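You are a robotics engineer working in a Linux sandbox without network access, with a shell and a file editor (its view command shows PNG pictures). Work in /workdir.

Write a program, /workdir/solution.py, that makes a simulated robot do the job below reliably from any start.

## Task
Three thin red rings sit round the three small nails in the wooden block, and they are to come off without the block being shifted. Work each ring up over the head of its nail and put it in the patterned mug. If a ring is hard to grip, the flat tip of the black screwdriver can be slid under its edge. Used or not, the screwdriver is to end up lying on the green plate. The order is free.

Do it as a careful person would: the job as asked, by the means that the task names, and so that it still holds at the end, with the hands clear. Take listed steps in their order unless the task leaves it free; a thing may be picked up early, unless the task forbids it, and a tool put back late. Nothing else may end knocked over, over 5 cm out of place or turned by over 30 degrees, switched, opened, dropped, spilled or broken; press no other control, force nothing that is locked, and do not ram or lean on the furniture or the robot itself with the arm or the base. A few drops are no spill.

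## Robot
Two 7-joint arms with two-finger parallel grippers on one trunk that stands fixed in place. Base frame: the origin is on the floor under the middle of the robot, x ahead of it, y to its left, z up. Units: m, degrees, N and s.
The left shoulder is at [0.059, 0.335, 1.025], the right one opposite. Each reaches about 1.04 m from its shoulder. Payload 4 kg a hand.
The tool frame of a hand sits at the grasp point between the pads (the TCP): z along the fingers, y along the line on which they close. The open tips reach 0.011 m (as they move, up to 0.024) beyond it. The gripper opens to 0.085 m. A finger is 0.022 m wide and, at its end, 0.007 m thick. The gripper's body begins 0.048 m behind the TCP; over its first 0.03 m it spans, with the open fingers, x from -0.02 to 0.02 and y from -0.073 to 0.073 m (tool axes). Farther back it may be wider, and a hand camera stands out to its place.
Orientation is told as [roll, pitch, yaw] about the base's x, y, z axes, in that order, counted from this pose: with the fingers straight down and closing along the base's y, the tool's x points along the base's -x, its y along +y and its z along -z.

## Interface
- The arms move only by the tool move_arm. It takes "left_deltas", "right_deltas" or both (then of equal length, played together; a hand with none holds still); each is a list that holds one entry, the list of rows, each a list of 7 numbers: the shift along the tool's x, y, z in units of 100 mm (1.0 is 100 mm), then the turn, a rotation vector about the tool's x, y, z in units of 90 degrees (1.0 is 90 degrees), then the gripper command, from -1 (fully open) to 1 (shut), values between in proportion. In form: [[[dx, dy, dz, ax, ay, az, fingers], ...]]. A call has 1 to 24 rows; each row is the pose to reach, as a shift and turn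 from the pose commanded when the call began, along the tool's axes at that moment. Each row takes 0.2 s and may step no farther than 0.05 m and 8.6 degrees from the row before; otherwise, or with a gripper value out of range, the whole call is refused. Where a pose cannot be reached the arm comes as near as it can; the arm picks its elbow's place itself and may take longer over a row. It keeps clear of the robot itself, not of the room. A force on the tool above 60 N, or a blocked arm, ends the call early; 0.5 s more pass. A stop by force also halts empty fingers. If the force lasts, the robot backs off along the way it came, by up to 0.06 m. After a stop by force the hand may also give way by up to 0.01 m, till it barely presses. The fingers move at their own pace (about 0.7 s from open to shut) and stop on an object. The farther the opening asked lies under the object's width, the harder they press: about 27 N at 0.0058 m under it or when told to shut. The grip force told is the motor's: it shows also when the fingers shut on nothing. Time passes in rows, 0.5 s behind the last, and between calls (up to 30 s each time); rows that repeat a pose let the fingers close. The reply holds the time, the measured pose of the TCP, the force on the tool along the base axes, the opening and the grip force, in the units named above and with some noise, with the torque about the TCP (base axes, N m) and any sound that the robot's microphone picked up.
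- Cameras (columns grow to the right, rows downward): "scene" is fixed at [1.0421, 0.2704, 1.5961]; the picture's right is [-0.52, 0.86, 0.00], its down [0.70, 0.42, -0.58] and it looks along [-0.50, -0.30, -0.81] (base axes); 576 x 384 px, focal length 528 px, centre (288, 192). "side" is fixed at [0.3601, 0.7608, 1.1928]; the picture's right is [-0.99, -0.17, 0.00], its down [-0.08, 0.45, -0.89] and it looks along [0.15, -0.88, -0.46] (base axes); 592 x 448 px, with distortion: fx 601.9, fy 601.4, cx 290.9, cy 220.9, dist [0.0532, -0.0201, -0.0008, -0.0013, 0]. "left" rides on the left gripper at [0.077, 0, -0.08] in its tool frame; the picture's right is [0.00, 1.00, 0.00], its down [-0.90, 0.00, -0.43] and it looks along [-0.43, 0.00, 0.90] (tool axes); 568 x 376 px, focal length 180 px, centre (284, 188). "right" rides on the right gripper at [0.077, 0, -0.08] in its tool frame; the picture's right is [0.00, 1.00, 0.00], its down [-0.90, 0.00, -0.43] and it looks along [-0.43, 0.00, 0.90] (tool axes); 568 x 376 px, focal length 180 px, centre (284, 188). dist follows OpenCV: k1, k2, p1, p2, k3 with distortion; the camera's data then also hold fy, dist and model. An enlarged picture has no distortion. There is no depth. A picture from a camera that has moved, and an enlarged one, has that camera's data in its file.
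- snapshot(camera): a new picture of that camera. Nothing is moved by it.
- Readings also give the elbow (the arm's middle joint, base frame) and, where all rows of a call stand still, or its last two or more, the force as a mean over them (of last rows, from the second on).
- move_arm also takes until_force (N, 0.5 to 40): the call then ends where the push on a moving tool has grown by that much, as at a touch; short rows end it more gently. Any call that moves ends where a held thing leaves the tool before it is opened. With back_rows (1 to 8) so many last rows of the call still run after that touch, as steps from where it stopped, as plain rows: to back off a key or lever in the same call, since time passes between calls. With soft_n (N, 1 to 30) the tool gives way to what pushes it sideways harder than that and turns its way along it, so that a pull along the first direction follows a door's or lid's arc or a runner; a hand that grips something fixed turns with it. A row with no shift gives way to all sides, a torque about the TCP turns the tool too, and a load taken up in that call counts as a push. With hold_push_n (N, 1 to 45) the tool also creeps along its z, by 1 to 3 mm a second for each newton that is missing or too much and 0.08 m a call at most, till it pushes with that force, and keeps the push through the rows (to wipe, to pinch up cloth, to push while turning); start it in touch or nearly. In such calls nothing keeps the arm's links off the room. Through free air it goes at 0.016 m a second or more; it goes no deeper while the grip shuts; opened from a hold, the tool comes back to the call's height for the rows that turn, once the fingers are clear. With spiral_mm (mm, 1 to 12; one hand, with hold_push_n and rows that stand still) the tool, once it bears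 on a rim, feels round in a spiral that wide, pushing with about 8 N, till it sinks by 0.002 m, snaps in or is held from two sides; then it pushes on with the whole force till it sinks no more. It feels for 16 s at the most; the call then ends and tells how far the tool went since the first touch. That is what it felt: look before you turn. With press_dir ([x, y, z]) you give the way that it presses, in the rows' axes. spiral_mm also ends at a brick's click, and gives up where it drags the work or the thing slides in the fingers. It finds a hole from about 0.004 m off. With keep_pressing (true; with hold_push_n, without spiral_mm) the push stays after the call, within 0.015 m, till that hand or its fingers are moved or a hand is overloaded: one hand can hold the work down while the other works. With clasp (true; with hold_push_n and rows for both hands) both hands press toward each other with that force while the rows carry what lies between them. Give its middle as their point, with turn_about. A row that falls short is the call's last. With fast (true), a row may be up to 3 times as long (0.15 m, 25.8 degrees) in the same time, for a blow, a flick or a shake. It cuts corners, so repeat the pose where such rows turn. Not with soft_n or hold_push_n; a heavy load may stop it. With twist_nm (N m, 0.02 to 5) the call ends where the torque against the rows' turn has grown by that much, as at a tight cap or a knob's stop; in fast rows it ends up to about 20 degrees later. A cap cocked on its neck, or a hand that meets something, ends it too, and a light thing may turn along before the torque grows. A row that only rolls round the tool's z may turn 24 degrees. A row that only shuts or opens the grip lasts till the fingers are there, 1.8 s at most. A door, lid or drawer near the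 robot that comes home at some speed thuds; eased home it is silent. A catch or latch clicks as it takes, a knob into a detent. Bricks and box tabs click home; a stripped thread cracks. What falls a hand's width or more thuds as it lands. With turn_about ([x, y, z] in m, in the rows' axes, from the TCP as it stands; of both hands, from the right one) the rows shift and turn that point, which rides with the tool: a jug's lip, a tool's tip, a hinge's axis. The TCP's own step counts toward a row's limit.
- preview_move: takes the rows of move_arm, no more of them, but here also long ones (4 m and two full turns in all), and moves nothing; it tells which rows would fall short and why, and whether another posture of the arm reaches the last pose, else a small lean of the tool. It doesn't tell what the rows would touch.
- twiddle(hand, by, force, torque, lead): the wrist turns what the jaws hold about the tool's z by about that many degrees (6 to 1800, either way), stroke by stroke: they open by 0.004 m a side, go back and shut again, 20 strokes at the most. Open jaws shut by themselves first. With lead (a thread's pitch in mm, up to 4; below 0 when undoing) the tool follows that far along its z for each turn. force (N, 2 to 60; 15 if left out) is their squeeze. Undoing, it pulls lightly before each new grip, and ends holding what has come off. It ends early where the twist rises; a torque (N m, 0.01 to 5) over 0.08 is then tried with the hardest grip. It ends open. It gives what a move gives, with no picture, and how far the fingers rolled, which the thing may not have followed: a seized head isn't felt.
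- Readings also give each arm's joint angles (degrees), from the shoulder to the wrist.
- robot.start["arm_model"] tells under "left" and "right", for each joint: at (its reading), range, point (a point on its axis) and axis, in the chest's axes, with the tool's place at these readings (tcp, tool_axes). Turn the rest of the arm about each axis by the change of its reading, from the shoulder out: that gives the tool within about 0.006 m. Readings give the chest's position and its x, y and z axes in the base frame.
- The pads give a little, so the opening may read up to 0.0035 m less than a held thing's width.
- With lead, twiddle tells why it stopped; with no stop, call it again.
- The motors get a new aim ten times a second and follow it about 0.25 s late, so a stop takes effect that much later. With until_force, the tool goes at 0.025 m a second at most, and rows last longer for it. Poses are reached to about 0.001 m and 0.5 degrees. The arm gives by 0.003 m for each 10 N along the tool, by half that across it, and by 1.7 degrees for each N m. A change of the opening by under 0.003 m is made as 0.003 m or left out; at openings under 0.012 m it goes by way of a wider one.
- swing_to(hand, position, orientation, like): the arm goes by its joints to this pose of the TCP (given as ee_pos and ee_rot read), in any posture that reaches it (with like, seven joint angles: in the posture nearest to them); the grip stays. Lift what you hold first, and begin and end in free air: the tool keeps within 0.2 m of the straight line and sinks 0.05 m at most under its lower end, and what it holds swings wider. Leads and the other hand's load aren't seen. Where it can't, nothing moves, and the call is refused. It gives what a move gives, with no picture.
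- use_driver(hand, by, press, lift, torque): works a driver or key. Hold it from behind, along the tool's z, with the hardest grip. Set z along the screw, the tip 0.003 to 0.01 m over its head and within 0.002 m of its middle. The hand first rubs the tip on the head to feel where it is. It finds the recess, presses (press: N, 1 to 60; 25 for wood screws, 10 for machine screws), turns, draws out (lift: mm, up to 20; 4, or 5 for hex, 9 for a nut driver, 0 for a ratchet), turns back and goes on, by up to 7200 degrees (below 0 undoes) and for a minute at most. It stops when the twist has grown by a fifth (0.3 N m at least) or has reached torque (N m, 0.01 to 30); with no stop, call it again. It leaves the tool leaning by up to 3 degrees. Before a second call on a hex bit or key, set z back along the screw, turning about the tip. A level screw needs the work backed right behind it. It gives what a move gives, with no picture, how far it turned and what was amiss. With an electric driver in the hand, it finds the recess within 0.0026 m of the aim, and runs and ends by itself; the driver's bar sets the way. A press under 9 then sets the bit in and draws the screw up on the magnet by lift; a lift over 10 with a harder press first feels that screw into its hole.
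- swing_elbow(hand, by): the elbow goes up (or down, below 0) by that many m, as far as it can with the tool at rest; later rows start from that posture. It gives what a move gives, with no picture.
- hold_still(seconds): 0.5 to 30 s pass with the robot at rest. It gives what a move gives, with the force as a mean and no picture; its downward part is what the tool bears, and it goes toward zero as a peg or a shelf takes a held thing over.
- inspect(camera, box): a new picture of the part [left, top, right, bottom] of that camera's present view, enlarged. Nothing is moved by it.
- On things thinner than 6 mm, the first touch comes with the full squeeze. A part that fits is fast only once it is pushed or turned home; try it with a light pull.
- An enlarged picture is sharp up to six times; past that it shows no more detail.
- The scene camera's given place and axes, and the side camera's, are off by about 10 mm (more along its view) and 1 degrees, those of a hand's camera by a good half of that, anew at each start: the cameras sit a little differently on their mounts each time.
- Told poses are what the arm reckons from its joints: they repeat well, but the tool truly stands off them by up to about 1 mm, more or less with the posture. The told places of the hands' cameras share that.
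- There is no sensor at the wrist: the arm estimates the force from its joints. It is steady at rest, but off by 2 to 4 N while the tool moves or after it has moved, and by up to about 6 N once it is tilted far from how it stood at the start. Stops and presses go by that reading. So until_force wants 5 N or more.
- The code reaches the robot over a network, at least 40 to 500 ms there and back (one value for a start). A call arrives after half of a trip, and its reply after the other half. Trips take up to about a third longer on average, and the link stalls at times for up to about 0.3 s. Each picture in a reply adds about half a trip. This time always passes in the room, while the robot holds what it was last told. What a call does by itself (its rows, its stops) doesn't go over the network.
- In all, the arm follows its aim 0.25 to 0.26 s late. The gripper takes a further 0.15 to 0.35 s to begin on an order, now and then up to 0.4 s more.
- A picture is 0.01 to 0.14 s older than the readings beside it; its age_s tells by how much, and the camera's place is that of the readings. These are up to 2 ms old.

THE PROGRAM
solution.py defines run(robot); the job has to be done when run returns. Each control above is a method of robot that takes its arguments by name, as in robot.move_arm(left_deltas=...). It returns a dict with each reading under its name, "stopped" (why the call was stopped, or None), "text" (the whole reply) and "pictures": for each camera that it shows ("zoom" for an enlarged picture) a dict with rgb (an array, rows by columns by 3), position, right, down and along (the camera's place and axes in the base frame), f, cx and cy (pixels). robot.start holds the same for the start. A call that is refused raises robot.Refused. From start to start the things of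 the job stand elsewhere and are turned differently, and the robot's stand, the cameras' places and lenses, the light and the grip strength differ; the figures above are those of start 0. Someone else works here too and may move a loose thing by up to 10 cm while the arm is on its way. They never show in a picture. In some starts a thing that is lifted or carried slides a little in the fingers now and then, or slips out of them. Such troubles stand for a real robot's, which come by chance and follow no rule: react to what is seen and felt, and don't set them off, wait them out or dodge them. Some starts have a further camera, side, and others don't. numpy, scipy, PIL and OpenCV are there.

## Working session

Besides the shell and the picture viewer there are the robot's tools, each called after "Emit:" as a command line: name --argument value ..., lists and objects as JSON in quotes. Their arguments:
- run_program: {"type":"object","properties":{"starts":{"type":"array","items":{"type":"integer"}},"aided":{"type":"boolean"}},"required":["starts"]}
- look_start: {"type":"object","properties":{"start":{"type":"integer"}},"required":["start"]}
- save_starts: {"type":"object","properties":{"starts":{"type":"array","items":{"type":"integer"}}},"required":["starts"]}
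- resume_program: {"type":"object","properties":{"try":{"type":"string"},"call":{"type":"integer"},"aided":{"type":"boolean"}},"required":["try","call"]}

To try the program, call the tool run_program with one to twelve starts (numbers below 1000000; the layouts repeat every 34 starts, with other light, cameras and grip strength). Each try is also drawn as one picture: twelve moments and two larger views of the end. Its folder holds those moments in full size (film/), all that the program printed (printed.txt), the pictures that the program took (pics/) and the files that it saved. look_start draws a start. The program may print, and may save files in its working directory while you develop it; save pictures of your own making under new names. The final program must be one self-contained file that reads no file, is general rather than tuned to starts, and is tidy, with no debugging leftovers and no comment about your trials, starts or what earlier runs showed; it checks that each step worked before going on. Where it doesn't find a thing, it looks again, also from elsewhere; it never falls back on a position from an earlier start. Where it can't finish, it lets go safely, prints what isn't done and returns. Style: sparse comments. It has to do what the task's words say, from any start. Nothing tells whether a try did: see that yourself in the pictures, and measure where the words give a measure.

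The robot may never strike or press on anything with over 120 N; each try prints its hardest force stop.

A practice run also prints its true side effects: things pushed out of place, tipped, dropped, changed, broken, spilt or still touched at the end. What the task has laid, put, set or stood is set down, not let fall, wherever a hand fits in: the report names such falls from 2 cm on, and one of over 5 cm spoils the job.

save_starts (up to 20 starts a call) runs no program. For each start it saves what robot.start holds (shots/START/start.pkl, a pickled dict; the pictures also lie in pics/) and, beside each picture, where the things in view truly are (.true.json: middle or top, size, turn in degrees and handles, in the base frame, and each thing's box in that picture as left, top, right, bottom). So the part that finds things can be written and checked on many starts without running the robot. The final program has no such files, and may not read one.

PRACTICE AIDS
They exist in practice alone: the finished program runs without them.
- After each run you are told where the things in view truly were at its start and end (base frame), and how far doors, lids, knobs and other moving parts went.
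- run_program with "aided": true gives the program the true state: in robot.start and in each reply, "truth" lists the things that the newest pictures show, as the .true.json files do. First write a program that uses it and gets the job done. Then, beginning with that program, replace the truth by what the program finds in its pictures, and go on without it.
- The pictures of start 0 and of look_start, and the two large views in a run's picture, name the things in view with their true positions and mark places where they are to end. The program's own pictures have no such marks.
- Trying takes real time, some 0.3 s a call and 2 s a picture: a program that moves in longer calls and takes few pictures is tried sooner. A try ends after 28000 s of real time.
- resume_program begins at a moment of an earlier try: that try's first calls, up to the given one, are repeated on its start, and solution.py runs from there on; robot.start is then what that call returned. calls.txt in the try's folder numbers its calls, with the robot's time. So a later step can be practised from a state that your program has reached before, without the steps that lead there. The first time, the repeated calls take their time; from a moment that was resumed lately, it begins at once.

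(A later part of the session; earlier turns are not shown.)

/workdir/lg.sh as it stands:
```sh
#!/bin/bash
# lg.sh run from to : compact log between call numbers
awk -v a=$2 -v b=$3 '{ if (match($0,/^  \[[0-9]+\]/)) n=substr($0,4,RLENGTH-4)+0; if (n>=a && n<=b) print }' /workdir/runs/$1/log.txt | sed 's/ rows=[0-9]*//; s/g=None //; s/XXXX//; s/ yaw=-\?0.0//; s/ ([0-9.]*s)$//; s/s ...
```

Emit:
run_program --starts '[62,106,69,80,101,70,71,73,82,84]' --aided true

```text
start 62: the program ran to its end; ended at 47 s after 39 calls; force stops 0; side effects: flat screwdriver is still touched; picture: runs/022_start62/film.png
truly, at the start (base frame, m): hose washer middle [0.481, 0.099, 0.749], turned -135.0 degrees; mug middle [0.678, 0.128, 0.698], turned -82.0 degrees; hose washer middle [0.537, 0.043, 0.749], turned -135.0 degrees; hose washer middle [0.594, -0.014, 0.749], turned -90.0 degrees; flat screwdriver middle [0.509, -0.085, 0.673], turned -45.0 degrees; plate middle [0.764, -0.141, 0.669], turned -135.0 degrees; first nail middle [0.481, 0.099, 0.761], slid to 0.0 (shut 0.0, open 0.022); second nail middle [0.537, 0.043, 0.761], slid to 0.0 (shut 0.0, open 0.022); third nail middle [0.594, -0.014, 0.761], slid to 0.0 (shut 0.0, open 0.022); blocking with nails middle [0.537, 0.043, 0.702], turned -135.0 degrees; kettle lid middle [0.799, 0.381, 0.873], turned to -0.0 degrees (shut 0.0, open 82.0); kettle switch middle [0.689, 0.375, 0.696], turned to 0.0 degrees (shut 0.0, open 14.0); kettle middle [0.786, 0.356, 0.772], turned -115.0 degrees
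truly, at the end (base frame, m): hose washer middle [0.481, 0.099, 0.749], turned -135.0 degrees; mug middle [0.678, 0.128, 0.698], turned -82.0 degrees; hose washer middle [0.537, 0.043, 0.749], turned -135.0 degrees; hose washer middle [0.594, -0.014, 0.749], turned -90.0 degrees; flat screwdriver middle [0.509, -0.085, 0.674], turned -45.0 degrees; plate middle [0.764, -0.141, 0.669], turned -135.0 degrees; blocking with nails middle [0.537, 0.043, 0.702], turned -135.0 degrees; second nail middle [0.537, 0.043, 0.761], slid to 0.0 (shut 0.0, open 0.022); third nail middle [0.594, -0.014, 0.761], slid to 0.0 (shut 0.0, open 0.022); first nail middle [0.481, 0.099, 0.761], slid to 0.0 (shut 0.0, open 0.022); plywood board middle [0.764, 0.127, 0.649], turned -135.0 degrees; kettle lid middle [0.799, 0.381, 0.873], turned to -0.0 degrees (shut 0.0, open 82.0)
truly, parts that move: first nail slides from 0 (shut) to 22 (open) mm: 0 at the start, 0 to 0 on the way, 0 at the end; second nail slides from 0 (shut) to 22 (open) mm: 0 at the start, 0 to 0 on the way, 0 at the end; third nail slides from 0 (shut) to 22 (open) mm: 0 at the start, 0 to 0 on the way, 0 at the end; kettle lid turns from 0 (shut) to 82 (open) degrees: -0 at the start, -0 to -0 on the way, -0 at the end; kettle switch turns from 0 (shut) to 14 (open) degrees: 0 at the start, 0 to 0 on the way, 0 at the end

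start 106: the program ran to its end; ended at 1024 s after 712 calls; force stops 0; side effects: flat screwdriver is still touched; picture: runs/022_start106/film.png
truly, at the start (base frame, m): hose washer middle [0.36, -0.27, 0.749], turned 180.0 degrees; mug middle [0.715, -0.492, 0.698], turned -20.0 degrees; hose washer middle [0.36, -0.35, 0.749], turned 180.0 degrees; hose washer middle [0.36, -0.43, 0.749], turned -135.0 degrees; flat screwdriver middle [0.241, -0.368, 0.673], turned -102.0 degrees; plate middle [0.367, -0.672, 0.669], turned -84.0 degrees; kettle cord middle [0.638, -0.689, 0.787]; third nail middle [0.36, -0.43, 0.761], slid to 0.0 (shut 0.0, open 0.022); kettle plug middle [0.56, -0.801, 1.16], turned 180.0 degrees; first nail middle [0.36, -0.27, 0.761], slid to 0.0 (shut 0.0, open 0.022); kettle lid middle [0.784, -0.296, 0.873], turned to -0.0 degrees (shut 0.0, open 82.0); kettle switch middle [0.702, -0.222, 0.696], turned to 0.0 degrees (shut 0.0, open 14.0); second nail middle [0.36, -0.35, 0.761], slid to 0.0 (shut 0.0, open 0.022); plywood board middle [0.58, -0.45, 0.649], turned 180.0 degrees; blocking with nails middle [0.36, -0.35, 0.702], turned 180.0 degrees; kettle middle [0.757, -0.305, 0.772], turned -160.0 degrees
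truly, at the end (base frame, m): hose washer middle [0.698, -0.488, 0.673], turned 147.0 degrees; mug middle [0.715, -0.492, 0.698], turned -20.0 degrees; hose washer middle [0.699, -0.488, 0.669], turned 170.0 degrees; hose washer middle [0.7, -0.488, 0.666], turned -179.0 degrees; flat screwdriver middle [0.24, -0.369, 0.673], turned -100.0 degrees; plate middle [0.367, -0.672, 0.669], turned -84.0 degrees; blocking with nails middle [0.36, -0.35, 0.702], turned 180.0 degrees; first nail middle [0.36, -0.27, 0.761], slid to -0.0 (shut 0.0, open 0.022); second nail middle [0.36, -0.35, 0.761], slid to -0.0 (shut 0.0, open 0.022); third nail middle [0.36, -0.43, 0.761], slid to 0.0 (shut 0.0, open 0.022); plywood board middle [0.58, -0.45, 0.649], turned 180.0 degrees; takeout box middle [0.62, 0.31, 0.76], turned -90.0 degrees
truly, parts that move: third nail slides from 0 (shut) to 22 (open) mm: 0 at the start, 0 to 0 on the way, 0 at the end; first nail slides from 0 (shut) to 22 (open) mm: 0 at the start, 0 to 0 on the way, -0 at the end; kettle lid turns from 0 (shut) to 82 (open) degrees: -0 at the start, -0 to -0 on the way, -0 at the end; kettle switch turns from 0 (shut) to 14 (open) degrees: 0 at the start, 0 to 0 on the way, 0 at the end; second nail slides from 0 (shut) to 22 (open) mm: 0 at the start, 0 to 0 on the way, -0 at the end
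[68] Setback: the hand did not settle over its goal.
[125] Setback: the hand did not settle over its goal.
[182] Setback: the hand did not settle over its goal.
[239] Setback: the hand did not settle over its goal.
[295] Setback: the hand did not settle over its goal.
[349] Setback: the hand did not settle over its goal.
[406] Setback: the hand did not settle over its goal.
[463] Setback: the hand did not settle over its goal.
[519] Setback: the hand did not settle over its goal.
[576] Setback: the hand did not settle over its goal.

start 69: the program ran to its end; ended at 49 s after 37 calls; force stops 0; side effects: flat screwdriver is still touched; picture: runs/022_start69/film.png
truly, at the start (base frame, m): hose washer middle [0.516, 0.064, 0.749], turned -135.0 degrees; mug middle [0.736, 0.08, 0.698], turned 12.0 degrees; hose washer middle [0.573, 0.007, 0.749], turned -135.0 degrees; hose washer middle [0.629, -0.049, 0.749], turned -90.0 degrees; flat screwdriver middle [0.419, -0.028, 0.673], turned -27.0 degrees; plate middle [0.806, -0.229, 0.669], turned 143.0 degrees; first nail middle [0.516, 0.064, 0.761], slid to 0.0 (shut 0.0, open 0.022); second nail middle [0.573, 0.007, 0.761], slid to 0.0 (shut 0.0, open 0.022); third nail middle [0.629, -0.049, 0.761], slid to 0.0 (shut 0.0, open 0.022); blocking with nails middle [0.573, 0.007, 0.702], turned -135.0 degrees; kettle lid middle [0.834, 0.345, 0.873], turned to -0.0 degrees (shut 0.0, open 82.0); kettle switch middle [0.724, 0.339, 0.696], turned to 0.0 degrees (shut 0.0, open 14.0); kettle middle [0.822, 0.32, 0.772], turned -115.0 degrees
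truly, at the end (base frame, m): hose washer middle [0.516, 0.064, 0.749], turned -135.0 degrees; mug middle [0.736, 0.08, 0.698], turned 12.0 degrees; hose washer middle [0.573, 0.007, 0.749], turned -135.0 degrees; hose washer middle [0.629, -0.049, 0.749], turned -90.0 degrees; flat screwdriver middle [0.419, -0.028, 0.673], turned -27.0 degrees; plate middle [0.806, -0.229, 0.669], turned 143.0 degrees; first nail middle [0.516, 0.064, 0.761], slid to 0.0 (shut 0.0, open 0.022); blocking with nails middle [0.573, 0.007, 0.702], turned -135.0 degrees; second nail middle [0.573, 0.007, 0.761], slid to 0.0 (shut 0.0, open 0.022); third nail middle [0.629, -0.049, 0.761], slid to 0.0 (shut 0.0, open 0.022); microwave time dial middle [0.315, 0.424, 0.597], turned to -0.0 degrees (shut 0.0, open 330.0); takeout box middle [0.29, 0.658, 0.76], turned -45.0 degrees; plywood board middle [0.799, 0.092, 0.649], turned -135.0 degrees
truly, parts that move: first nail slides from 0 (shut) to 22 (open) mm: 0 at the start, 0 to 0 on the way, 0 at the end; second nail slides from 0 (shut) to 22 (open) mm: 0 at the start, 0 to 0 on the way, 0 at the end; third nail slides from 0 (shut) to 22 (open) mm: 0 at the start, 0 to 0 on the way, 0 at the end; kettle lid turns from 0 (shut) to 82 (open) degrees: -0 at the start, -0 to -0 on the way, -0 at the end; kettle switch turns from 0 (shut) to 14 (open) degrees: 0 at the start, 0 to 0 on the way, 0 at the end; microwave time dial turns from 0 (shut) to 330 (open) degrees: -0 at the start, -0 to -0 on the way, -0 at the end

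start 80: the program ran to its end; ended at 52 s after 39 calls; force stops 0; side effects: flat screwdriver is still touched; picture: runs/022_start80/film.png
truly, at the start (base frame, m): hose washer middle [0.516, 0.134, 0.749], turned -135.0 degrees; mug middle [0.64, 0.203, 0.698], turned 99.0 degrees; hose washer middle [0.573, 0.078, 0.749], turned -135.0 degrees; hose washer middle [0.629, 0.021, 0.749], turned -90.0 degrees; flat screwdriver middle [0.501, 0.033, 0.673], turned 134.0 degrees; plate middle [0.799, -0.106, 0.669], turned -135.0 degrees; first nail middle [0.516, 0.134, 0.761], slid to 0.0 (shut 0.0, open 0.022); second nail middle [0.573, 0.078, 0.761], slid to 0.0 (shut 0.0, open 0.022); blocking with nails middle [0.573, 0.078, 0.702], turned -135.0 degrees; third nail middle [0.629, 0.021, 0.761], slid to 0.0 (shut 0.0, open 0.022); kettle lid middle [0.834, 0.416, 0.873], turned to -0.0 degrees (shut 0.0, open 82.0); kettle switch middle [0.724, 0.41, 0.696], turned to 0.0 degrees (shut 0.0, open 14.0); kettle middle [0.822, 0.391, 0.772], turned -115.0 degrees; plywood board middle [0.799, 0.163, 0.649], turned -135.0 degrees
truly, at the end (base frame, m): hose washer middle [0.516, 0.134, 0.749], turned -135.0 degrees; mug middle [0.64, 0.203, 0.698], turned 99.0 degrees; hose washer middle [0.573, 0.078, 0.749], turned -135.0 degrees; hose washer middle [0.629, 0.021, 0.749], turned -90.0 degrees; flat screwdriver middle [0.501, 0.034, 0.673], turned 135.0 degrees; plate middle [0.799, -0.106, 0.669], turned -135.0 degrees; blocking with nails middle [0.573, 0.078, 0.702], turned -135.0 degrees; second nail middle [0.573, 0.078, 0.761], slid to 0.0 (shut 0.0, open 0.022); third nail middle [0.629, 0.021, 0.761], slid to 0.0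 (shut 0.0, open 0.022); first nail middle [0.516, 0.134, 0.761], slid to 0.0 (shut 0.0, open 0.022); plywood board middle [0.799, 0.163, 0.649], turned -135.0 degrees
truly, parts that move: first nail slides from 0 (shut) to 22 (open) mm: 0 at the start, 0 to 0 on the way, 0 at the end; second nail slides from 0 (shut) to 22 (open) mm: 0 at the start, 0 to 0 on the way, 0 at the end; third nail slides from 0 (shut) to 22 (open) mm: 0 at the start, 0 to 0 on the way, 0 at the end; kettle lid turns from 0 (shut) to 82 (open) degrees: -0 at the start, -0 to -0 on the way, -0 at the end; kettle switch turns from 0 (shut) to 14 (open) degrees: 0 at the start, 0 to 0 on the way, 0 at the end

start 101: the program ran to its end; ended at 44 s after 37 calls; force stops 0; side effects: flat screwdriver is still touched; picture: runs/022_start101/film.png
truly, at the start (base frame, m): hose washer middle [0.445, 0.134, 0.749], turned -135.0 degrees; mug middle [0.677, 0.128, 0.698], turned 14.0 degrees; hose washer middle [0.502, 0.078, 0.749], turned -135.0 degrees; hose washer middle [0.559, 0.021, 0.749], turned -90.0 degrees; flat screwdriver middle [0.46, -0.003, 0.673], turned 131.0 degrees; plate middle [0.716, -0.17, 0.669], turned -12.0 degrees; third nail middle [0.559, 0.021, 0.761], slid to 0.0 (shut 0.0, open 0.022); first nail middle [0.445, 0.134, 0.761], slid to 0.0 (shut 0.0, open 0.022); second nail middle [0.502, 0.078, 0.761], slid to 0.0 (shut 0.0, open 0.022); kettle lid middle [0.763, 0.416, 0.873], turned to -0.0 degrees (shut 0.0, open 82.0); blocking with nails middle [0.502, 0.078, 0.702], turned -135.0 degrees; kettle switch middle [0.653, 0.41, 0.696], turned to 0.0 degrees (shut 0.0, open 14.0); kettle middle [0.751, 0.391, 0.772], turned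 -115.0 degrees
truly, at the end (base frame, m): hose washer middle [0.445, 0.134, 0.749], turned -135.0 degrees; mug middle [0.677, 0.128, 0.698], turned 14.0 degrees; hose washer middle [0.502, 0.078, 0.749], turned -135.0 degrees; hose washer middle [0.559, 0.021, 0.749], turned -90.0 degrees; flat screwdriver middle [0.46, -0.003, 0.674], turned 130.0 degrees; plate middle [0.716, -0.17, 0.669], turned -12.0 degrees; third nail middle [0.559, 0.021, 0.761], slid to 0.0 (shut 0.0, open 0.022); blocking with nails middle [0.502, 0.078, 0.702], turned -135.0 degrees; second nail middle [0.502, 0.078, 0.761], slid to 0.0 (shut 0.0, open 0.022); first nail middle [0.445, 0.134, 0.761], slid to 0.0 (shut 0.0, open 0.022); plywood board middle [0.728, 0.163, 0.649], turned -135.0 degrees; kettle lid middle [0.763, 0.416, 0.873], turned to -0.0 degrees (shut 0.0, open 82.0)
truly, parts that move: third nail slides from 0 (shut) to 22 (open) mm: 0 at the start, 0 to 0 on the way, 0 at the end; first nail slides from 0 (shut) to 22 (open) mm: 0 at the start, 0 to 0 on the way, 0 at the end; second nail slides from 0 (shut) to 22 (open) mm: 0 at the start, 0 to 0 on the way, 0 at the end; kettle lid turns from 0 (shut) to 82 (open) degrees: -0 at the start, -0 to -0 on the way, -0 at the end; kettle switch turns from 0 (shut) to 14 (open) degrees: 0 at the start, 0 to 0 on the way, 0 at the end

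start 70: the program ran to its end; ended at 53 s after 37 calls; force stops 0; side effects: flat screwdriver is still touched; picture: runs/022_start70/film.png
truly, at the start (base frame, m): hose washer middle [0.516, 0.134, 0.749], turned -135.0 degrees; mug middle [0.68, 0.139, 0.698], turned 129.0 degrees; hose washer middle [0.573, 0.078, 0.749], turned -135.0 degrees; hose washer middle [0.629, 0.021, 0.749], turned -90.0 degrees; flat screwdriver middle [0.457, 0.014, 0.673], turned -29.0 degrees; plate middle [0.805, -0.151, 0.669], turned -129.0 degrees; first nail middle [0.516, 0.134, 0.761], slid to 0.0 (shut 0.0, open 0.022); second nail middle [0.573, 0.078, 0.761], slid to 0.0 (shut 0.0, open 0.022); third nail middle [0.629, 0.021, 0.761], slid to 0.0 (shut 0.0, open 0.022); blocking with nails middle [0.573, 0.078, 0.702], turned -135.0 degrees; kettle lid middle [0.834, 0.416, 0.873], turned to -0.0 degrees (shut 0.0, open 82.0)
truly, at the end (base frame, m): hose washer middle [0.516, 0.134, 0.749], turned -135.0 degrees; mug middle [0.68, 0.139, 0.698], turned 129.0 degrees; hose washer middle [0.573, 0.078, 0.749], turned -135.0 degrees; hose washer middle [0.629, 0.021, 0.749], turned -90.0 degrees; flat screwdriver middle [0.457, 0.014, 0.673], turned -29.0 degrees; plate middle [0.805, -0.151, 0.669], turned -129.0 degrees; first nail middle [0.516, 0.134, 0.761], slid to 0.0 (shut 0.0, open 0.022); blocking with nails middle [0.573, 0.078, 0.702], turned -135.0 degrees; second nail middle [0.573, 0.078, 0.761], slid to 0.0 (shut 0.0, open 0.022); third nail middle [0.629, 0.021, 0.761], slid to 0.0 (shut 0.0, open 0.022); plywood board middle [0.799, 0.163, 0.649], turned -135.0 degrees
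truly, parts that move: first nail slides from 0 (shut) to 22 (open) mm: 0 at the start, 0 to 0 on the way, 0 at the end; second nail slides from 0 (shut) to 22 (open) mm: 0 at the start, 0 to 0 on the way, 0 at the end; third nail slides from 0 (shut) to 22 (open) mm: 0 at the start, 0 to 0 on the way, 0 at the end; kettle lid turns from 0 (shut) to 82 (open) degrees: -0 at the start, -0 to -0 on the way, -0 at the end; kettle switch turns from 0 (shut) to 14 (open) degrees: 0 at the start, 0 to 0 on the way, 0 at the end

start 71: the program ran to its end; ended at 395 s after 382 calls; force stops 0; side effects: flat screwdriver is still touched; picture: runs/022_start71/film.png
truly, at the start (base frame, m): hose washer middle [0.481, 0.099, 0.749], turned -135.0 degrees; mug middle [0.741, 0.104, 0.698], turned 116.0 degrees; hose washer middle [0.537, 0.043, 0.749], turned -135.0 degrees; hose washer middle [0.594, -0.014, 0.749], turned -90.0 degrees; flat screwdriver middle [0.491, -0.058, 0.673], turned -46.0 degrees; plate middle [0.751, -0.188, 0.669], turned -134.0 degrees; first nail middle [0.481, 0.099, 0.761], slid to 0.0 (shut 0.0, open 0.022); kettle lid middle [0.799, 0.381, 0.873], turned to -0.0 degrees (shut 0.0, open 82.0); second nail middle [0.537, 0.043, 0.761], slid to 0.0 (shut 0.0, open 0.022); third nail middle [0.594, -0.014, 0.761], slid to 0.0 (shut 0.0, open 0.022); kettle switch middle [0.689, 0.375, 0.696], turned to 0.0 degrees (shut 0.0, open 14.0); kettle middle [0.786, 0.356, 0.772], turned -115.0 degrees; blocking with nails middle [0.537, 0.043, 0.702], turned -135.0 degrees; plywood board middle [0.764, 0.127, 0.649], turned -135.0 degrees; kettle base middle [0.799, 0.384, 0.669], turned -115.0 degrees
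truly, at the end (base frame, m): hose washer middle [0.751, 0.091, 0.666], turned 109.0 degrees; mug middle [0.741, 0.104, 0.698], turned 116.0 degrees; hose washer middle [0.751, 0.091, 0.673], turned -121.0 degrees; hose washer middle [0.752, 0.092, 0.669], turned -72.0 degrees; flat screwdriver middle [0.491, -0.058, 0.673], turned -45.0 degrees; plate middle [0.751, -0.188, 0.669], turned -134.0 degrees; blocking with nails middle [0.537, 0.043, 0.702], turned -135.0 degrees; second nail middle [0.537, 0.043, 0.761], slid to -0.0 (shut 0.0, open 0.022); first nail middle [0.481, 0.099, 0.761], slid to 0.0 (shut 0.0, open 0.022); third nail middle [0.594, -0.014, 0.761], slid to -0.0 (shut 0.0, open 0.022); plywood board middle [0.764, 0.128, 0.649], turned -135.0 degrees; kettle lid middle [0.798, 0.381, 0.873], turned to -0.0 degrees (shut 0.0, open 82.0)
truly, parts that move: first nail slides from 0 (shut) to 22 (open) mm: 0 at the start, 0 to 0 on the way, 0 at the end; kettle lid turns from 0 (shut) to 82 (open) degrees: -0 at the start, -0 to -0 on the way, -0 at the end; second nail slides from 0 (shut) to 22 (open) mm: 0 at the start, 0 to 0 on the way, -0 at the end; third nail slides from 0 (shut) to 22 (open) mm: 0 at the start, 0 to 0 on the way, -0 at the end; kettle switch turns from 0 (shut) to 14 (open) degrees: 0 at the start, 0 to 0 on the way, 0 at the end; microwave time dial turns from 0 (shut) to 330 (open) degrees: -0 at the start, -0 to -0 on the way, -0 at the end
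[28] Setback: the right arm has no clear way.
[40] Setback: the right arm has no clear way.
[62] Setback: the left arm has no clear way.
[73] Setback: the right arm has no clear way.
[82] Setback: the right arm has no clear way.
[91] Setback: the right arm has no clear way.
[100] Setback: the right arm has no clear way.
[109] Setback: the right arm has no clear way.
[118] Setback: the right arm has no clear way.
[127] Setback: the right arm has no clear way.
[172] Setback: the mug is no longer under the fingers.
[181] Setback: the mug is no longer under the fingers.
[190] Setback: the mug is no longer under the fingers.
[199] Setback: the mug is no longer under the fingers.
[208] Setback: the mug is no longer under the fingers.
[217] Setback: the mug is no longer under the fingers.
[252] Setback: the mug is no longer under the fingers.
[261] Setback: the mug is no longer under the fingers.
[296] Setback: the mug is no longer under the fingers.
[305] Setback: the mug is no longer under the fingers.
[314] Setback: the mug is no longer under the fingers.
[323] Setback: the mug is no longer under the fingers.
[332] Setback: the mug is no longer under the fingers.
[341] Setback: the mug is no longer under the fingers.

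start 73: the program ran to its end; ended at 45 s after 39 calls; force stops 0; side effects: flat screwdriver is still touched; picture: runs/022_start73/film.png
truly, at the start (base frame, m): hose washer middle [0.481, 0.099, 0.749], turned -135.0 degrees; mug middle [0.607, 0.186, 0.698], turned 42.0 degrees; hose washer middle [0.537, 0.043, 0.749], turned -135.0 degrees; hose washer middle [0.594, -0.014, 0.749], turned -90.0 degrees; flat screwdriver middle [0.506, -0.137, 0.673], turned 134.0 degrees; plate middle [0.764, -0.141, 0.669], turned -135.0 degrees; first nail middle [0.481, 0.099, 0.761], slid to 0.0 (shut 0.0, open 0.022); second nail middle [0.537, 0.043, 0.761], slid to 0.0 (shut 0.0, open 0.022); third nail middle [0.594, -0.014, 0.761], slid to 0.0 (shut 0.0, open 0.022); blocking with nails middle [0.537, 0.043, 0.702], turned -135.0 degrees; kettle lid middle [0.799, 0.381, 0.873], turned to -0.0 degrees (shut 0.0, open 82.0); kettle switch middle [0.689, 0.375, 0.696], turned to 0.0 degrees (shut 0.0, open 14.0); kettle middle [0.786, 0.356, 0.772], turned -115.0 degrees; plywood board middle [0.764, 0.127, 0.649], turned -135.0 degrees
truly, at the end (base frame, m): hose washer middle [0.481, 0.099, 0.749], turned -135.0 degrees; mug middle [0.607, 0.186, 0.698], turned 42.0 degrees; hose washer middle [0.537, 0.043, 0.749], turned -135.0 degrees; hose washer middle [0.594, -0.014, 0.749], turned -90.0 degrees; flat screwdriver middle [0.506, -0.137, 0.673], turned 135.0 degrees; plate middle [0.764, -0.141, 0.669], turned -135.0 degrees; third nail middle [0.594, -0.014, 0.761], slid to 0.0 (shut 0.0, open 0.022); blocking with nails middle [0.537, 0.043, 0.702], turned -135.0 degrees; second nail middle [0.537, 0.043, 0.761], slid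 to 0.0 (shut 0.0, open 0.022); first nail middle [0.481, 0.099, 0.761], slid to 0.0 (shut 0.0, open 0.022); plywood board middle [0.764, 0.127, 0.649], turned -135.0 degrees; kettle lid middle [0.799, 0.381, 0.873], turned to -0.0 degrees (shut 0.0, open 82.0)
truly, parts that move: first nail slides from 0 (shut) to 22 (open) mm: 0 at the start, 0 to 0 on the way, 0 at the end; second nail slides from 0 (shut) to 22 (open) mm: 0 at the start, 0 to 0 on the way, 0 at the end; third nail slides from 0 (shut) to 22 (open) mm: 0 at the start, 0 to 0 on the way, 0 at the end; kettle lid turns from 0 (shut) to 82 (open) degrees: -0 at the start, -0 to -0 on the way, -0 at the end; kettle switch turns from 0 (shut) to 14 (open) degrees: 0 at the start, 0 to 0 on the way, 0 at the end

start 82: the program ran to its end; ended at 51 s after 39 calls; force stops 0; side effects: flat screwdriver is still touched; picture: runs/022_start82/film.png
truly, at the start (base frame, m): hose washer middle [0.481, 0.099, 0.749], turned -135.0 degrees; mug middle [0.582, 0.216, 0.698], turned 124.0 degrees; hose washer middle [0.537, 0.043, 0.749], turned -135.0 degrees; hose washer middle [0.594, -0.014, 0.749], turned -90.0 degrees; flat screwdriver middle [0.483, -0.063, 0.673], turned -65.0 degrees; plate middle [0.796, -0.169, 0.669], turned -109.0 degrees; first nail middle [0.481, 0.099, 0.761], slid to 0.0 (shut 0.0, open 0.022); second nail middle [0.537, 0.043, 0.761], slid to 0.0 (shut 0.0, open 0.022); third nail middle [0.594, -0.014, 0.761], slid to 0.0 (shut 0.0, open 0.022); blocking with nails middle [0.537, 0.043, 0.702], turned -135.0 degrees; kettle lid middle [0.799, 0.381, 0.873], turned to -0.0 degrees (shut 0.0, open 82.0); kettle switch middle [0.689, 0.375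, 0.696], turned to 0.0 degrees (shut 0.0, open 14.0); kettle middle [0.786, 0.356, 0.772], turned -115.0 degrees; plywood board middle [0.764, 0.127, 0.649], turned -135.0 degrees
truly, at the end (base frame, m): hose washer middle [0.481, 0.099, 0.749], turned -135.0 degrees; mug middle [0.582, 0.216, 0.698], turned 124.0 degrees; hose washer middle [0.537, 0.043, 0.749], turned -135.0 degrees; hose washer middle [0.594, -0.014, 0.749], turned -90.0 degrees; flat screwdriver middle [0.464, -0.017, 0.674], turned -63.0 degrees; plate middle [0.796, -0.169, 0.669], turned -109.0 degrees; blocking with nails middle [0.537, 0.043, 0.702], turned -135.0 degrees; second nail middle [0.537, 0.043, 0.761], slid to 0.0 (shut 0.0, open 0.022); first nail middle [0.481, 0.099, 0.761], slid to 0.0 (shut 0.0, open 0.022); third nail middle [0.594, -0.014, 0.761], slid to 0.0 (shut 0.0, open 0.022); plywood board middle [0.764, 0.127, 0.649], turned -135.0 degrees
truly, parts that move: first nail slides from 0 (shut) to 22 (open) mm: 0 at the start, 0 to 0 on the way, 0 at the end; second nail slides from 0 (shut) to 22 (open) mm: 0 at the start, 0 to 0 on the way, 0 at the end; third nail slides from 0 (shut) to 22 (open) mm: 0 at the start, 0 to 0 on the way, 0 at the end; kettle lid turns from 0 (shut) to 82 (open) degrees: -0 at the start, -0 to -0 on the way, -0 at the end; kettle switch turns from 0 (shut) to 14 (open) degrees: 0 at the start, 0 to 0 on the way, 0 at the end
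[35] MOVED t=45.5 flat screwdriver [0.483, -0.063, 0.673] -65.0 -> [0.456, -0.021, 0.673] -66.0
[38] MOVED t=50.7 flat screwdriver [0.456, -0.021, 0.673] -66.0 -> [0.464, -0.017, 0.674] -63.0

start 84: the program ran to its end; ended at 46 s after 39 calls; force stops 0; side effects: none; picture: runs/022_start84/film.png
truly, at the start (base frame, m): hose washer middle [0.516, 0.064, 0.749], turned -135.0 degrees; mug middle [0.567, 0.23, 0.698], turned -3.0 degrees; hose washer middle [0.573, 0.007, 0.749], turned -135.0 degrees; hose washer middle [0.629, -0.049, 0.749], turned -90.0 degrees; flat screwdriver middle [0.501, -0.054, 0.673], turned -51.0 degrees; plate middle [0.829, -0.185, 0.669], turned 136.0 degrees; third nail middle [0.629, -0.049, 0.761], slid to 0.0 (shut 0.0, open 0.022); second nail middle [0.573, 0.007, 0.761], slid to 0.0 (shut 0.0, open 0.022); kettle lid middle [0.834, 0.345, 0.873], turned to -0.0 degrees (shut 0.0, open 82.0); first nail middle [0.516, 0.064, 0.761], slid to 0.0 (shut 0.0, open 0.022); kettle switch middle [0.724, 0.339, 0.696], turned to 0.0 degrees (shut 0.0, open 14.0); blocking with nails middle [0.573, 0.007, 0.702], turned -135.0 degrees; kettle middle [0.822, 0.32, 0.772], turned -115.0 degrees; kettle base middle [0.835, 0.349, 0.669], turned -115.0 degrees
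truly, at the end (base frame, m): hose washer middle [0.516, 0.064, 0.749], turned -135.0 degrees; mug middle [0.567, 0.23, 0.698], turned -3.0 degrees; hose washer middle [0.573, 0.007, 0.749], turned -135.0 degrees; hose washer middle [0.629, -0.049, 0.749], turned -90.0 degrees; flat screwdriver middle [0.573, -0.103, 0.673], turned -51.0 degrees; plate middle [0.829, -0.185, 0.669], turned 136.0 degrees; blocking with nails middle [0.573, 0.007, 0.702], turned -135.0 degrees; first nail middle [0.516, 0.064, 0.761], slid to 0.0 (shut 0.0, open 0.022); second nail middle [0.573, 0.007, 0.761], slid to 0.0 (shut 0.0, open 0.022); third nail middle [0.629, -0.049, 0.761], slid to 0.0 (shut 0.0, open 0.022); plywood board middle [0.799, 0.092, 0.649], turned -135.0 degrees; kettle switch middle [0.724, 0.339, 0.696], turned to 0.0 degrees (shut 0.0, open 14.0); takeout box middle [0.29, 0.658, 0.76], turned -45.0 degrees
truly, parts that move: third nail slides from 0 (shut) to 22 (open) mm: 0 at the start, 0 to 0 on the way, 0 at the end; second nail slides from 0 (shut) to 22 (open) mm: 0 at the start, 0 to 0 on the way, 0 at the end; kettle lid turns from 0 (shut) to 82 (open) degrees: -0 at the start, -0 to -0 on the way, -0 at the end; first nail slides from 0 (shut) to 22 (open) mm: 0 at the start, 0 to 0 on the way, 0 at the end; kettle switch turns from 0 (shut) to 14 (open) degrees: 0 at the start, 0 to 0 on the way, 0 at the end
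[35] MOVED t=41.0 flat screwdriver [0.501, -0.054, 0.673] -51.0 -> [0.573, -0.103, 0.673] -51.0
```

```bash
cd /workdir && ./lg.sh 022_start106 17 50 200; echo ......; ./lg.sh 022_start106 690 720 200
```

```text
  [19] t=28.2 r p=[0.3225, -0.2833, 0.9272] r=[0.2, -0.1, -159.7] F=[-0.3, -0.6, 0.2] w=0.0852 f=0.0 j7=7.3
  [20] find_driver s=0.02 -> None
  [21] find_driver s=0.13 -> [ 0.2563 -0.3145  0.6733] yaw=-103.5 gr=0.0 sup=0.59 ERR [ 2.8 -5.2]
  [22] find_plate s=0.02 -> [ 0.3651 -0.6659  0.6795] gr=-1.2 sup=1.00 ERR [-1.9  6.1]
pick_driver []
  [23] find_mug s=0.02 -> None
  [24] find_mug s=0.13 -> None
  [25] t=35.4 r p=[0.3217, -0.2837, 0.9273] r=[0.1, -0.2, -159.9] F=[-0.5, -0.3, -0.1] w=0.046 f=0.1 j7=7.5
  driver_plan: [ 0.2528 -0.3265  0.6857] stance [78. 13. 43.]
  [27] t=41.0 r p=[0.2132, -0.46, 0.8241] r=[-3.7, -45.2, 79.1] F=[3.3, 2.0, -2.9] w=0.0464 f=0.0 j7=6.3
  [28] find_block s=0.02 -> [ 0.3644 -0.3463  0.7465] yaw=89.3 gr=2.7 sup=0.72 ERR [4.4 3.7]
  [29] find_driver s=0.02 -> None
  [30] find_driver s=0.13 -> None
locate ['screwdriver']
  vantage: [ 0.2218 -0.2856  0.9275] stance [140.   0.   0.]
  [32] t=51.8 r p=[0.2215, -0.2847, 0.9272] r=[0.1, 0.6, 140.0] F=[0.5, -0.8, -0.8] w=0.0464 f=0.0 j7=-70.2
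  [33] find_driver s=0.02 -> [ 0.2523 -0.3085  0.6733] yaw=-102.5 gr=0.0 sup=0.78 ERR [-1.2  0.8]
  driver_plan: [ 0.25   -0.3192  0.6842] stance [78. 10. 44.]
  [35] t=57.2 r p=[0.2193, -0.4557, 0.8234] r=[0.2, -45.7, 77.3] F=[3.5, 0.7, -4.2] w=0.0464 f=0.1 j7=-58.1
  [36] find_block s=0.02 -> None
  [37] find_block s=0.13 -> None
  [38] find_driver s=0.02 -> None
  [39] find_driver s=0.13 -> None
locate ['screwdriver']
  vantage: [ 0.2178 -0.2796  0.9275] stance [140.   0.   0.]
  [41] t=66.1 r p=[0.2179, -0.2788, 0.9256] r=[0.4, 0.5, 140.1] F=[-0.4, 0.7, -0.4] w=0.0464 f=0.1 j7=-69.3
  [42] find_driver s=0.02 -> [ 0.2523 -0.3085  0.6733] yaw=-102.5 gr=0.0 sup=0.77 ERR [-1.2  0.8]
  driver_plan: [ 0.25   -0.3192  0.6842] stance [78. 10. 44.]
  [44] t=71.5 r p=[0.2186, -0.4558, 0.8234] r=[0.4, -45.5, 77.1] F=[2.7, 2.0, -3.1] w=0.046 f=0.1 j7=-53.2
  [45] find_block s=0.02 -> [ 0.3635 -0.3473  0.7465] yaw=89.3 gr=2.2 sup=0.70 ERR [3.5 2.7]
  [46] find_driver s=0.02 -> None
  [47] find_driver s=0.13 -> None
locate ['screwdriver']
  vantage: [ 0.2178 -0.2796  0.9275] stance [140.   0.   0.]
  [49] t=79.6 r p=[0.2177, -0.2795, 0.927] r=[0.6, 0.3, 140.1] F=[0.9, 0.0, -1.4] w=0.0464 f=0.1 j7=-68.4
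  [50] find_driver s=0.02 -> [ 0.2523 -0.3095  0.6733] yaw=-102.5 gr=0.0 sup=0.77 ERR [-1.2 -0.2]
  driver_plan: [ 0.25   -0.3202  0.6842] stance [78. 10. 44.]
......
  [690] find_plate s=0.02 -> [ 0.365  -0.6708  0.6795] gr=-0.9 sup=1.00 ERR [-2.   1.2]
pick_driver []
  [691] find_mug s=0.02 -> [ 0.6983 -0.489   0.7385] gr=0.0 sup=0.31 ERR [-1.6 -2.5]
  [692] find_mug s=0.13 -> [ 0.7013 -0.4885  0.7385] gr=0.0 sup=0.31 ERR [ 1.4 -2. ]
  [693] t=997.3 r p=[0.4029, -0.5213, 0.9262] r=[0.1, 0.4, -0.4] F=[0.0, 0.5, -0.7] w=0.0456 f=0.1 j7=-91.9
  [694] preview 'right hand would fall short: row 5, 6, 7, 8, 9, 10, 11, 12, 13, 14, 15, 16, 17, 18, 19, 20 (row 5: joint 1 at its end (1 is at the shoulder); short by 0.005 m and 2.0 degrees; another
  driver_plan: [ 0.2484 -0.2994  0.6923] stance [ 74.   8. -28.]
  [699] t=1004.8 r p=[0.2263, -0.2303, 0.8242] r=[-16.6, 24.2, 70.4] F=[-1.3, -0.2, -1.1] w=0.0456 f=0.1 j7=-145.0
  [700] find_block s=0.02 -> [ 0.3595 -0.3508  0.7465] yaw=90.0 gr=-1.1 sup=0.95 ERR [-0.5 -0.8]
  [701] find_driver s=0.02 -> [ 0.2493 -0.3135  0.6733] yaw=-103.0 gr=0.0 sup=0.67 ERR [-4.2 -4.2]
  [702] find_driver s=0.13 -> [ 0.2513 -0.3145  0.6733] yaw=-104.0 gr=0.0 sup=0.64 ERR [-2.2 -5.2]
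  [703] preview 'right hand would fall short: row 2, 3, 4, 5, 6, 7, 8, 9, 10, 11, 12, 13, 14, 15, 16, 17, 18 (row 2: joint 4 at its end (1 is at the shoulder); short by 0.018 m and 6.0 degrees; anothe
  driver_plan: [ 0.2475 -0.3044  0.6911] stance [ 74.   5. -27.]
  [707] t=1011.7 r p=[0.2352, -0.2358, 0.8257] r=[-13.2, 23.9, 71.2] F=[-0.3, 0.5, -0.9] w=0.0456 f=0.1 j7=-140.1
  [708] t=1017.2 r g=8 p=[0.2437, -0.2881, 0.7248] r=[-13.0, 24.5, 71.6] F=[-1.0, 0.3, 0.4] w=0.0456 f=0.1 j7=-126.3
  [709] t=1019.4 r g=8 p=[0.2481, -0.3, 0.6975] r=[-13.4, 24.8, 71.5] F=[-1.3, 0.9, 0.3] w=0.0456 f=0.2 j7=-145.2
  [710] t=1021.6 r g=6 p=[0.2474, -0.3044, 0.6899] r=[-13.0, 24.5, 71.6] F=[-0.4, 1.4, 1.3] w=0.0456 f=0.1 j7=-175.7
  [711] t=1023.6 r p=[0.2477, -0.3045, 0.6901] r=[-13.1, 24.5, 71.2] F=[-1.4, 0.2, 1.3] w=0.0345 f=22.4 j7=-175.8
```

```bash
cd /workdir && ./lg.sh 022_start71 16 41 200; echo ......; ./lg.sh 022_start71 160 182 200;  echo ......; ./lg.sh 022_start71 365 390 200
```

```text
  [16] t=18.1 r p=[0.4898, 0.0235, 0.8621] r=[-14.8, -5.7, 160.6] F=[0.5, -2.9, 1.6] w=0.0852 f=0.1 j7=-39.3
  mount 12 [ 7.3 -0.7  4.4] [ 0.33 -0.18 -0.1 ] rings [[0.4805, 0.0988, 0.7485], [0.5371, 0.0425, 0.7485], [0.5939, -0.0138, 0.7485]] miss 0.2
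  mount 12 [ 7.3 -0.7  4.4] [ 0.33 -0.17 -0.1 ] rings [[0.4805, 0.0988, 0.7485], [0.5371, 0.0425, 0.7485], [0.5939, -0.0138, 0.7485]] miss 0.19
locate ['screwdriver']
  vantage: [ 0.4055 -0.0206  0.9277] stance [-180.    0.    0.]
  [19] t=20.8 r p=[0.4053, -0.021, 0.9277] r=[-0.3, 0.5, -179.9] F=[-0.9, -1.0, 1.9] w=0.0852 f=0.2 j7=-40.2
  [20] find_driver s=0.02 -> [ 0.4475 -0.0156  0.6735] yaw=-46.0 gr=0.0 sup=0.78 ERR [-1.8 -0.7]
  [21] find_plate s=0.02 -> None
  [22] find_plate s=0.13 -> None
locate ['plate']
  vantage: [ 0.7015 -0.1926  0.9277] stance [-180.    0.    0.]
  [24] t=25.1 r p=[0.7013, -0.1924, 0.9266] r=[0.2, -0.3, -179.8] F=[0.5, -1.4, 0.5] w=0.0852 f=0.1 j7=-10.3
  [25] find_plate s=0.02 -> [ 0.7506 -0.1881  0.6797] gr=-1.5 sup=1.00 ERR [-0.4 -0.1]
pick_driver []
  [26] find_mug s=0.02 -> None
  [27] find_mug s=0.13 -> None
  [28] t=27.6 r p=[0.7012, -0.1924, 0.9262] r=[0.2, -0.3, -179.8] F=[0.4, -2.0, 0.5] w=0.0464 f=0.0 j7=-10.3
Setback: the right arm has no clear way.
recover []
  [29] t=29.7 r p=[0.7012, -0.1924, 0.9262] r=[0.2, -0.3, -179.8] F=[0.4, -2.1, 0.5] w=0.0464 f=0.1 j7=-10.3
locate ['screwdriver']
  vantage: [ 0.4052 -0.031   0.9277] stance [-160.    0.    0.]
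  [31] t=32.7 r p=[0.4052, -0.0299, 0.9283] r=[-0.3, 0.2, -160.1] F=[-1.0, -1.8, 0.4] w=0.0464 f=0.1 j7=-22.0
  [32] find_driver s=0.02 -> [ 0.4475 -0.0156  0.6735] yaw=-45.5 gr=0.0 sup=0.80 ERR [-1.8 -0.7]
  [33] find_plate s=0.02 -> None
  [34] find_plate s=0.13 -> None
locate ['plate']
  vantage: [ 0.7056 -0.1881  0.9277] stance [-180.    0.    0.]
  [36] t=36.9 r p=[0.7057, -0.1881, 0.9272] r=[0.2, -0.4, -180.0] F=[-1.5, -1.5, 0.6] w=0.0464 f=0.1 j7=-11.0
  [37] find_plate s=0.02 -> [ 0.7512 -0.1886  0.6797] gr=-1.5 sup=1.00 ERR [ 0.2 -0.6]
pick_driver []
  [38] find_mug s=0.02 -> None
  [39] find_mug s=0.13 -> None
  [40] t=38.8 r p=[0.7057, -0.1884, 0.9277] r=[0.4, -0.2, -180.0] F=[-1.8, -1.1, 1.7] w=0.0464 f=0.0 j7=-11.0
Setback: the right arm has no clear way.
recover []
  [41] t=40.7 r p=[0.7057, -0.1884, 0.9277] r=[0.4, -0.2, -180.0] F=[-1.8, -1.1, 1.6] w=0.0464 f=0.0 j7=-11.0
  rest_plan: [ 0.3892 -0.3353  1.0427] stance [-180.    0.    0.]
......
  [160] find_mug s=0.02 -> None
  [161] find_mug s=0.13 -> None
  [164] find_mug s=0.04 -> [0.7492 0.0917 0.7417] gr=0.0 sup=0.73 ERR [1.2 2.1]
  mug_plan: [0.7477 0.0911 0.7797] stance [20. 15.  5.]
  [166] t=151.6 l p=[0.7503, 0.0913, 0.8278] r=[-0.2, -16.2, 20.2] F=[-0.2, 1.6, -0.5] w=0.0244 f=21.4 j7=114.6
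  [167] find_mug s=0.02 -> [0.7462 0.0907 0.7417] gr=0.0 sup=0.72 ERR [-1.8  1.1]
  mug_plan: [0.7447 0.0901 0.7797] stance [20. 15.  5.]
  [169] t=154.0 l p=[0.7451, 0.0914, 0.7798] r=[-0.2, -16.2, 19.8] F=[-0.4, 2.1, 0.8] w=0.0244 f=22.3 j7=111.8
  [170] find_mug s=0.003 -> [0.7457 0.0902 0.7417] gr=0.0 sup=0.45 ERR [-2.3  0.6]
  [171] t=157.8 l g=5 p=[0.7444, 0.0896, 0.7361] r=[0.3, -15.9, 20.1] F=[-0.8, 1.6, 0.5] w=0.0244 f=22.4 j7=109.6
  [172] find_mug s=0.003 -> None
Setback: the mug is no longer under the fingers.
recover []
drop_ring []
  [173] t=159.7 l p=[0.7446, 0.0902, 0.8288] r=[0.2, -15.9, 20.1] F=[-1.0, 1.8, -1.1] w=0.0244 f=22.0 j7=114.3
  mug_plan: [0.7447 0.0901 0.7797] stance [20. 15.  5.]
  [175] t=161.0 l p=[0.7471, 0.0898, 0.8269] r=[0.2, -15.8, 20.1] F=[-0.9, 2.7, -0.7] w=0.0244 f=22.6 j7=114.7
  [176] find_mug s=0.02 -> [0.7457 0.0902 0.7417] gr=0.0 sup=0.73 ERR [-2.3  0.6]
  mug_plan: [0.7442 0.0896 0.7797] stance [20. 15.  5.]
  [178] t=163.2 l p=[0.7447, 0.0907, 0.7797] r=[-0.2, -16.1, 19.8] F=[-0.5, 2.7, 1.1] w=0.0244 f=22.4 j7=111.3
  [179] find_mug s=0.003 -> [0.7462 0.0907 0.7417] gr=0.0 sup=0.46 ERR [-1.8  1.1]
  [180] t=167.0 l g=5 p=[0.7437, 0.0894, 0.737] r=[-0.1, -16.1, 20.2] F=[-1.6, 1.7, 1.1] w=0.0244 f=22.6 j7=109.1
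  [181] find_mug s=0.003 -> None
Setback: the mug is no longer under the fingers.
recover []
drop_ring []
  [182] t=168.8 l p=[0.7442, 0.0891, 0.8279] r=[-0.2, -16.0, 20.2] F=[-1.2, 2.2, -1.0] w=0.0244 f=21.7 j7=113.8
  mug_plan: [0.7442 0.0896 0.7797] stance [20. 15.  5.]
......
  [365] find_driver s=0.02 -> [ 0.4475 -0.0156  0.6765] yaw=-45.0 gr=0.0 sup=0.77 ERR [-1.8 -0.7]
  [366] find_plate s=0.02 -> [ 0.7441 -0.1822  0.6827] gr=-2.1 sup=0.50 ERR [-6.9  5.8]
  [367] find_plate s=0.13 -> [ 0.744  -0.1824  0.6827] gr=-2.1 sup=0.50 ERR [-7.   5.6]
pick_driver []
  [368] find_mug s=0.02 -> None
  [369] find_mug s=0.13 -> None
  [370] t=378.2 r p=[0.4123, -0.0446, 0.9315] r=[0.0, 0.2, -139.9] F=[-0.4, -0.4, 2.1] w=0.0464 f=0.0 j7=-4.1
  driver_plan: [ 0.4459 -0.0171  0.6904] stance [135.   6.   6.]
  [372] t=382.0 r p=[0.4303, -0.0321, 0.8276] r=[-8.9, -0.2, 134.9] F=[-0.7, -2.0, 2.7] w=0.0464 f=0.1 j7=-71.7
  [373] find_block s=0.02 -> None
  [374] find_block s=0.13 -> None
  [375] find_driver s=0.02 -> [ 0.4475 -0.0156  0.6765] yaw=-46.5 gr=0.0 sup=0.82 ERR [-1.8 -0.7]
  driver_plan: [ 0.4459 -0.0171  0.6904] stance [134.   7.   6.]
  [377] t=384.7 r p=[0.4304, -0.0321, 0.8273] r=[-9.0, 0.4, 133.5] F=[-0.9, -0.1, 1.5] w=0.0464 f=0.0 j7=-73.6
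  [378] t=389.9 r g=8 p=[0.4423, -0.0188, 0.7181] r=[-8.9, -0.1, 133.5] F=[0.5, -1.1, 1.3] w=0.0464 f=0.1 j7=-70.0
  [379] t=391.3 r g=8 p=[0.4453, -0.0182, 0.6974] r=[-8.8, -0.2, 133.5] F=[-1.0, -0.6, 1.9] w=0.0464 f=0.0 j7=-69.4
  [380] t=392.9 r g=6 p=[0.4455, -0.0175, 0.69] r=[-9.3, 0.1, 133.5] F=[-1.2, -1.6, -0.2] w=0.0464 f=0.2 j7=-69.4
  [381] t=394.5 r p=[0.4455, -0.0172, 0.6901] r=[-9.4, 0.2, 133.5] F=[-0.5, -1.3, 1.2] w=0.0345 f=33.5 j7=-69.4
```

```bash
cd /workdir && python fv.py 022_start71 167 170 172 26 022_start106 29 36 38 701; grep -h "mount" runs/022_start71/log.txt
```

```text
  mount 12 [ 7.3 -0.7  4.4] [ 0.33 -0.18 -0.1 ] rings [[0.4805, 0.0988, 0.7485], [0.5371, 0.0425, 0.7485], [0.5939, -0.0138, 0.7485]] miss 0.2
  mount 12 [ 7.3 -0.7  4.4] [ 0.33 -0.17 -0.1 ] rings [[0.4805, 0.0988, 0.7485], [0.5371, 0.0425, 0.7485], [0.5939, -0.0138, 0.7485]] miss 0.19
  mount 12 [ 4.4 -2.  -2.7] [ 0.15 -0.45 -0.01] rings [[0.5935, -0.014, 0.7514], [0.5369, 0.0421, 0.7514], [0.4799, 0.0984, 0.7514]] miss 0.34
  mount 12 [ 4.4 -2.  -2.7] [ 0.15 -0.44 -0.01] rings [[0.5935, -0.014, 0.7514], [0.5369, 0.0421, 0.7514], [0.4798, 0.0984, 0.7514]] miss 0.33
```

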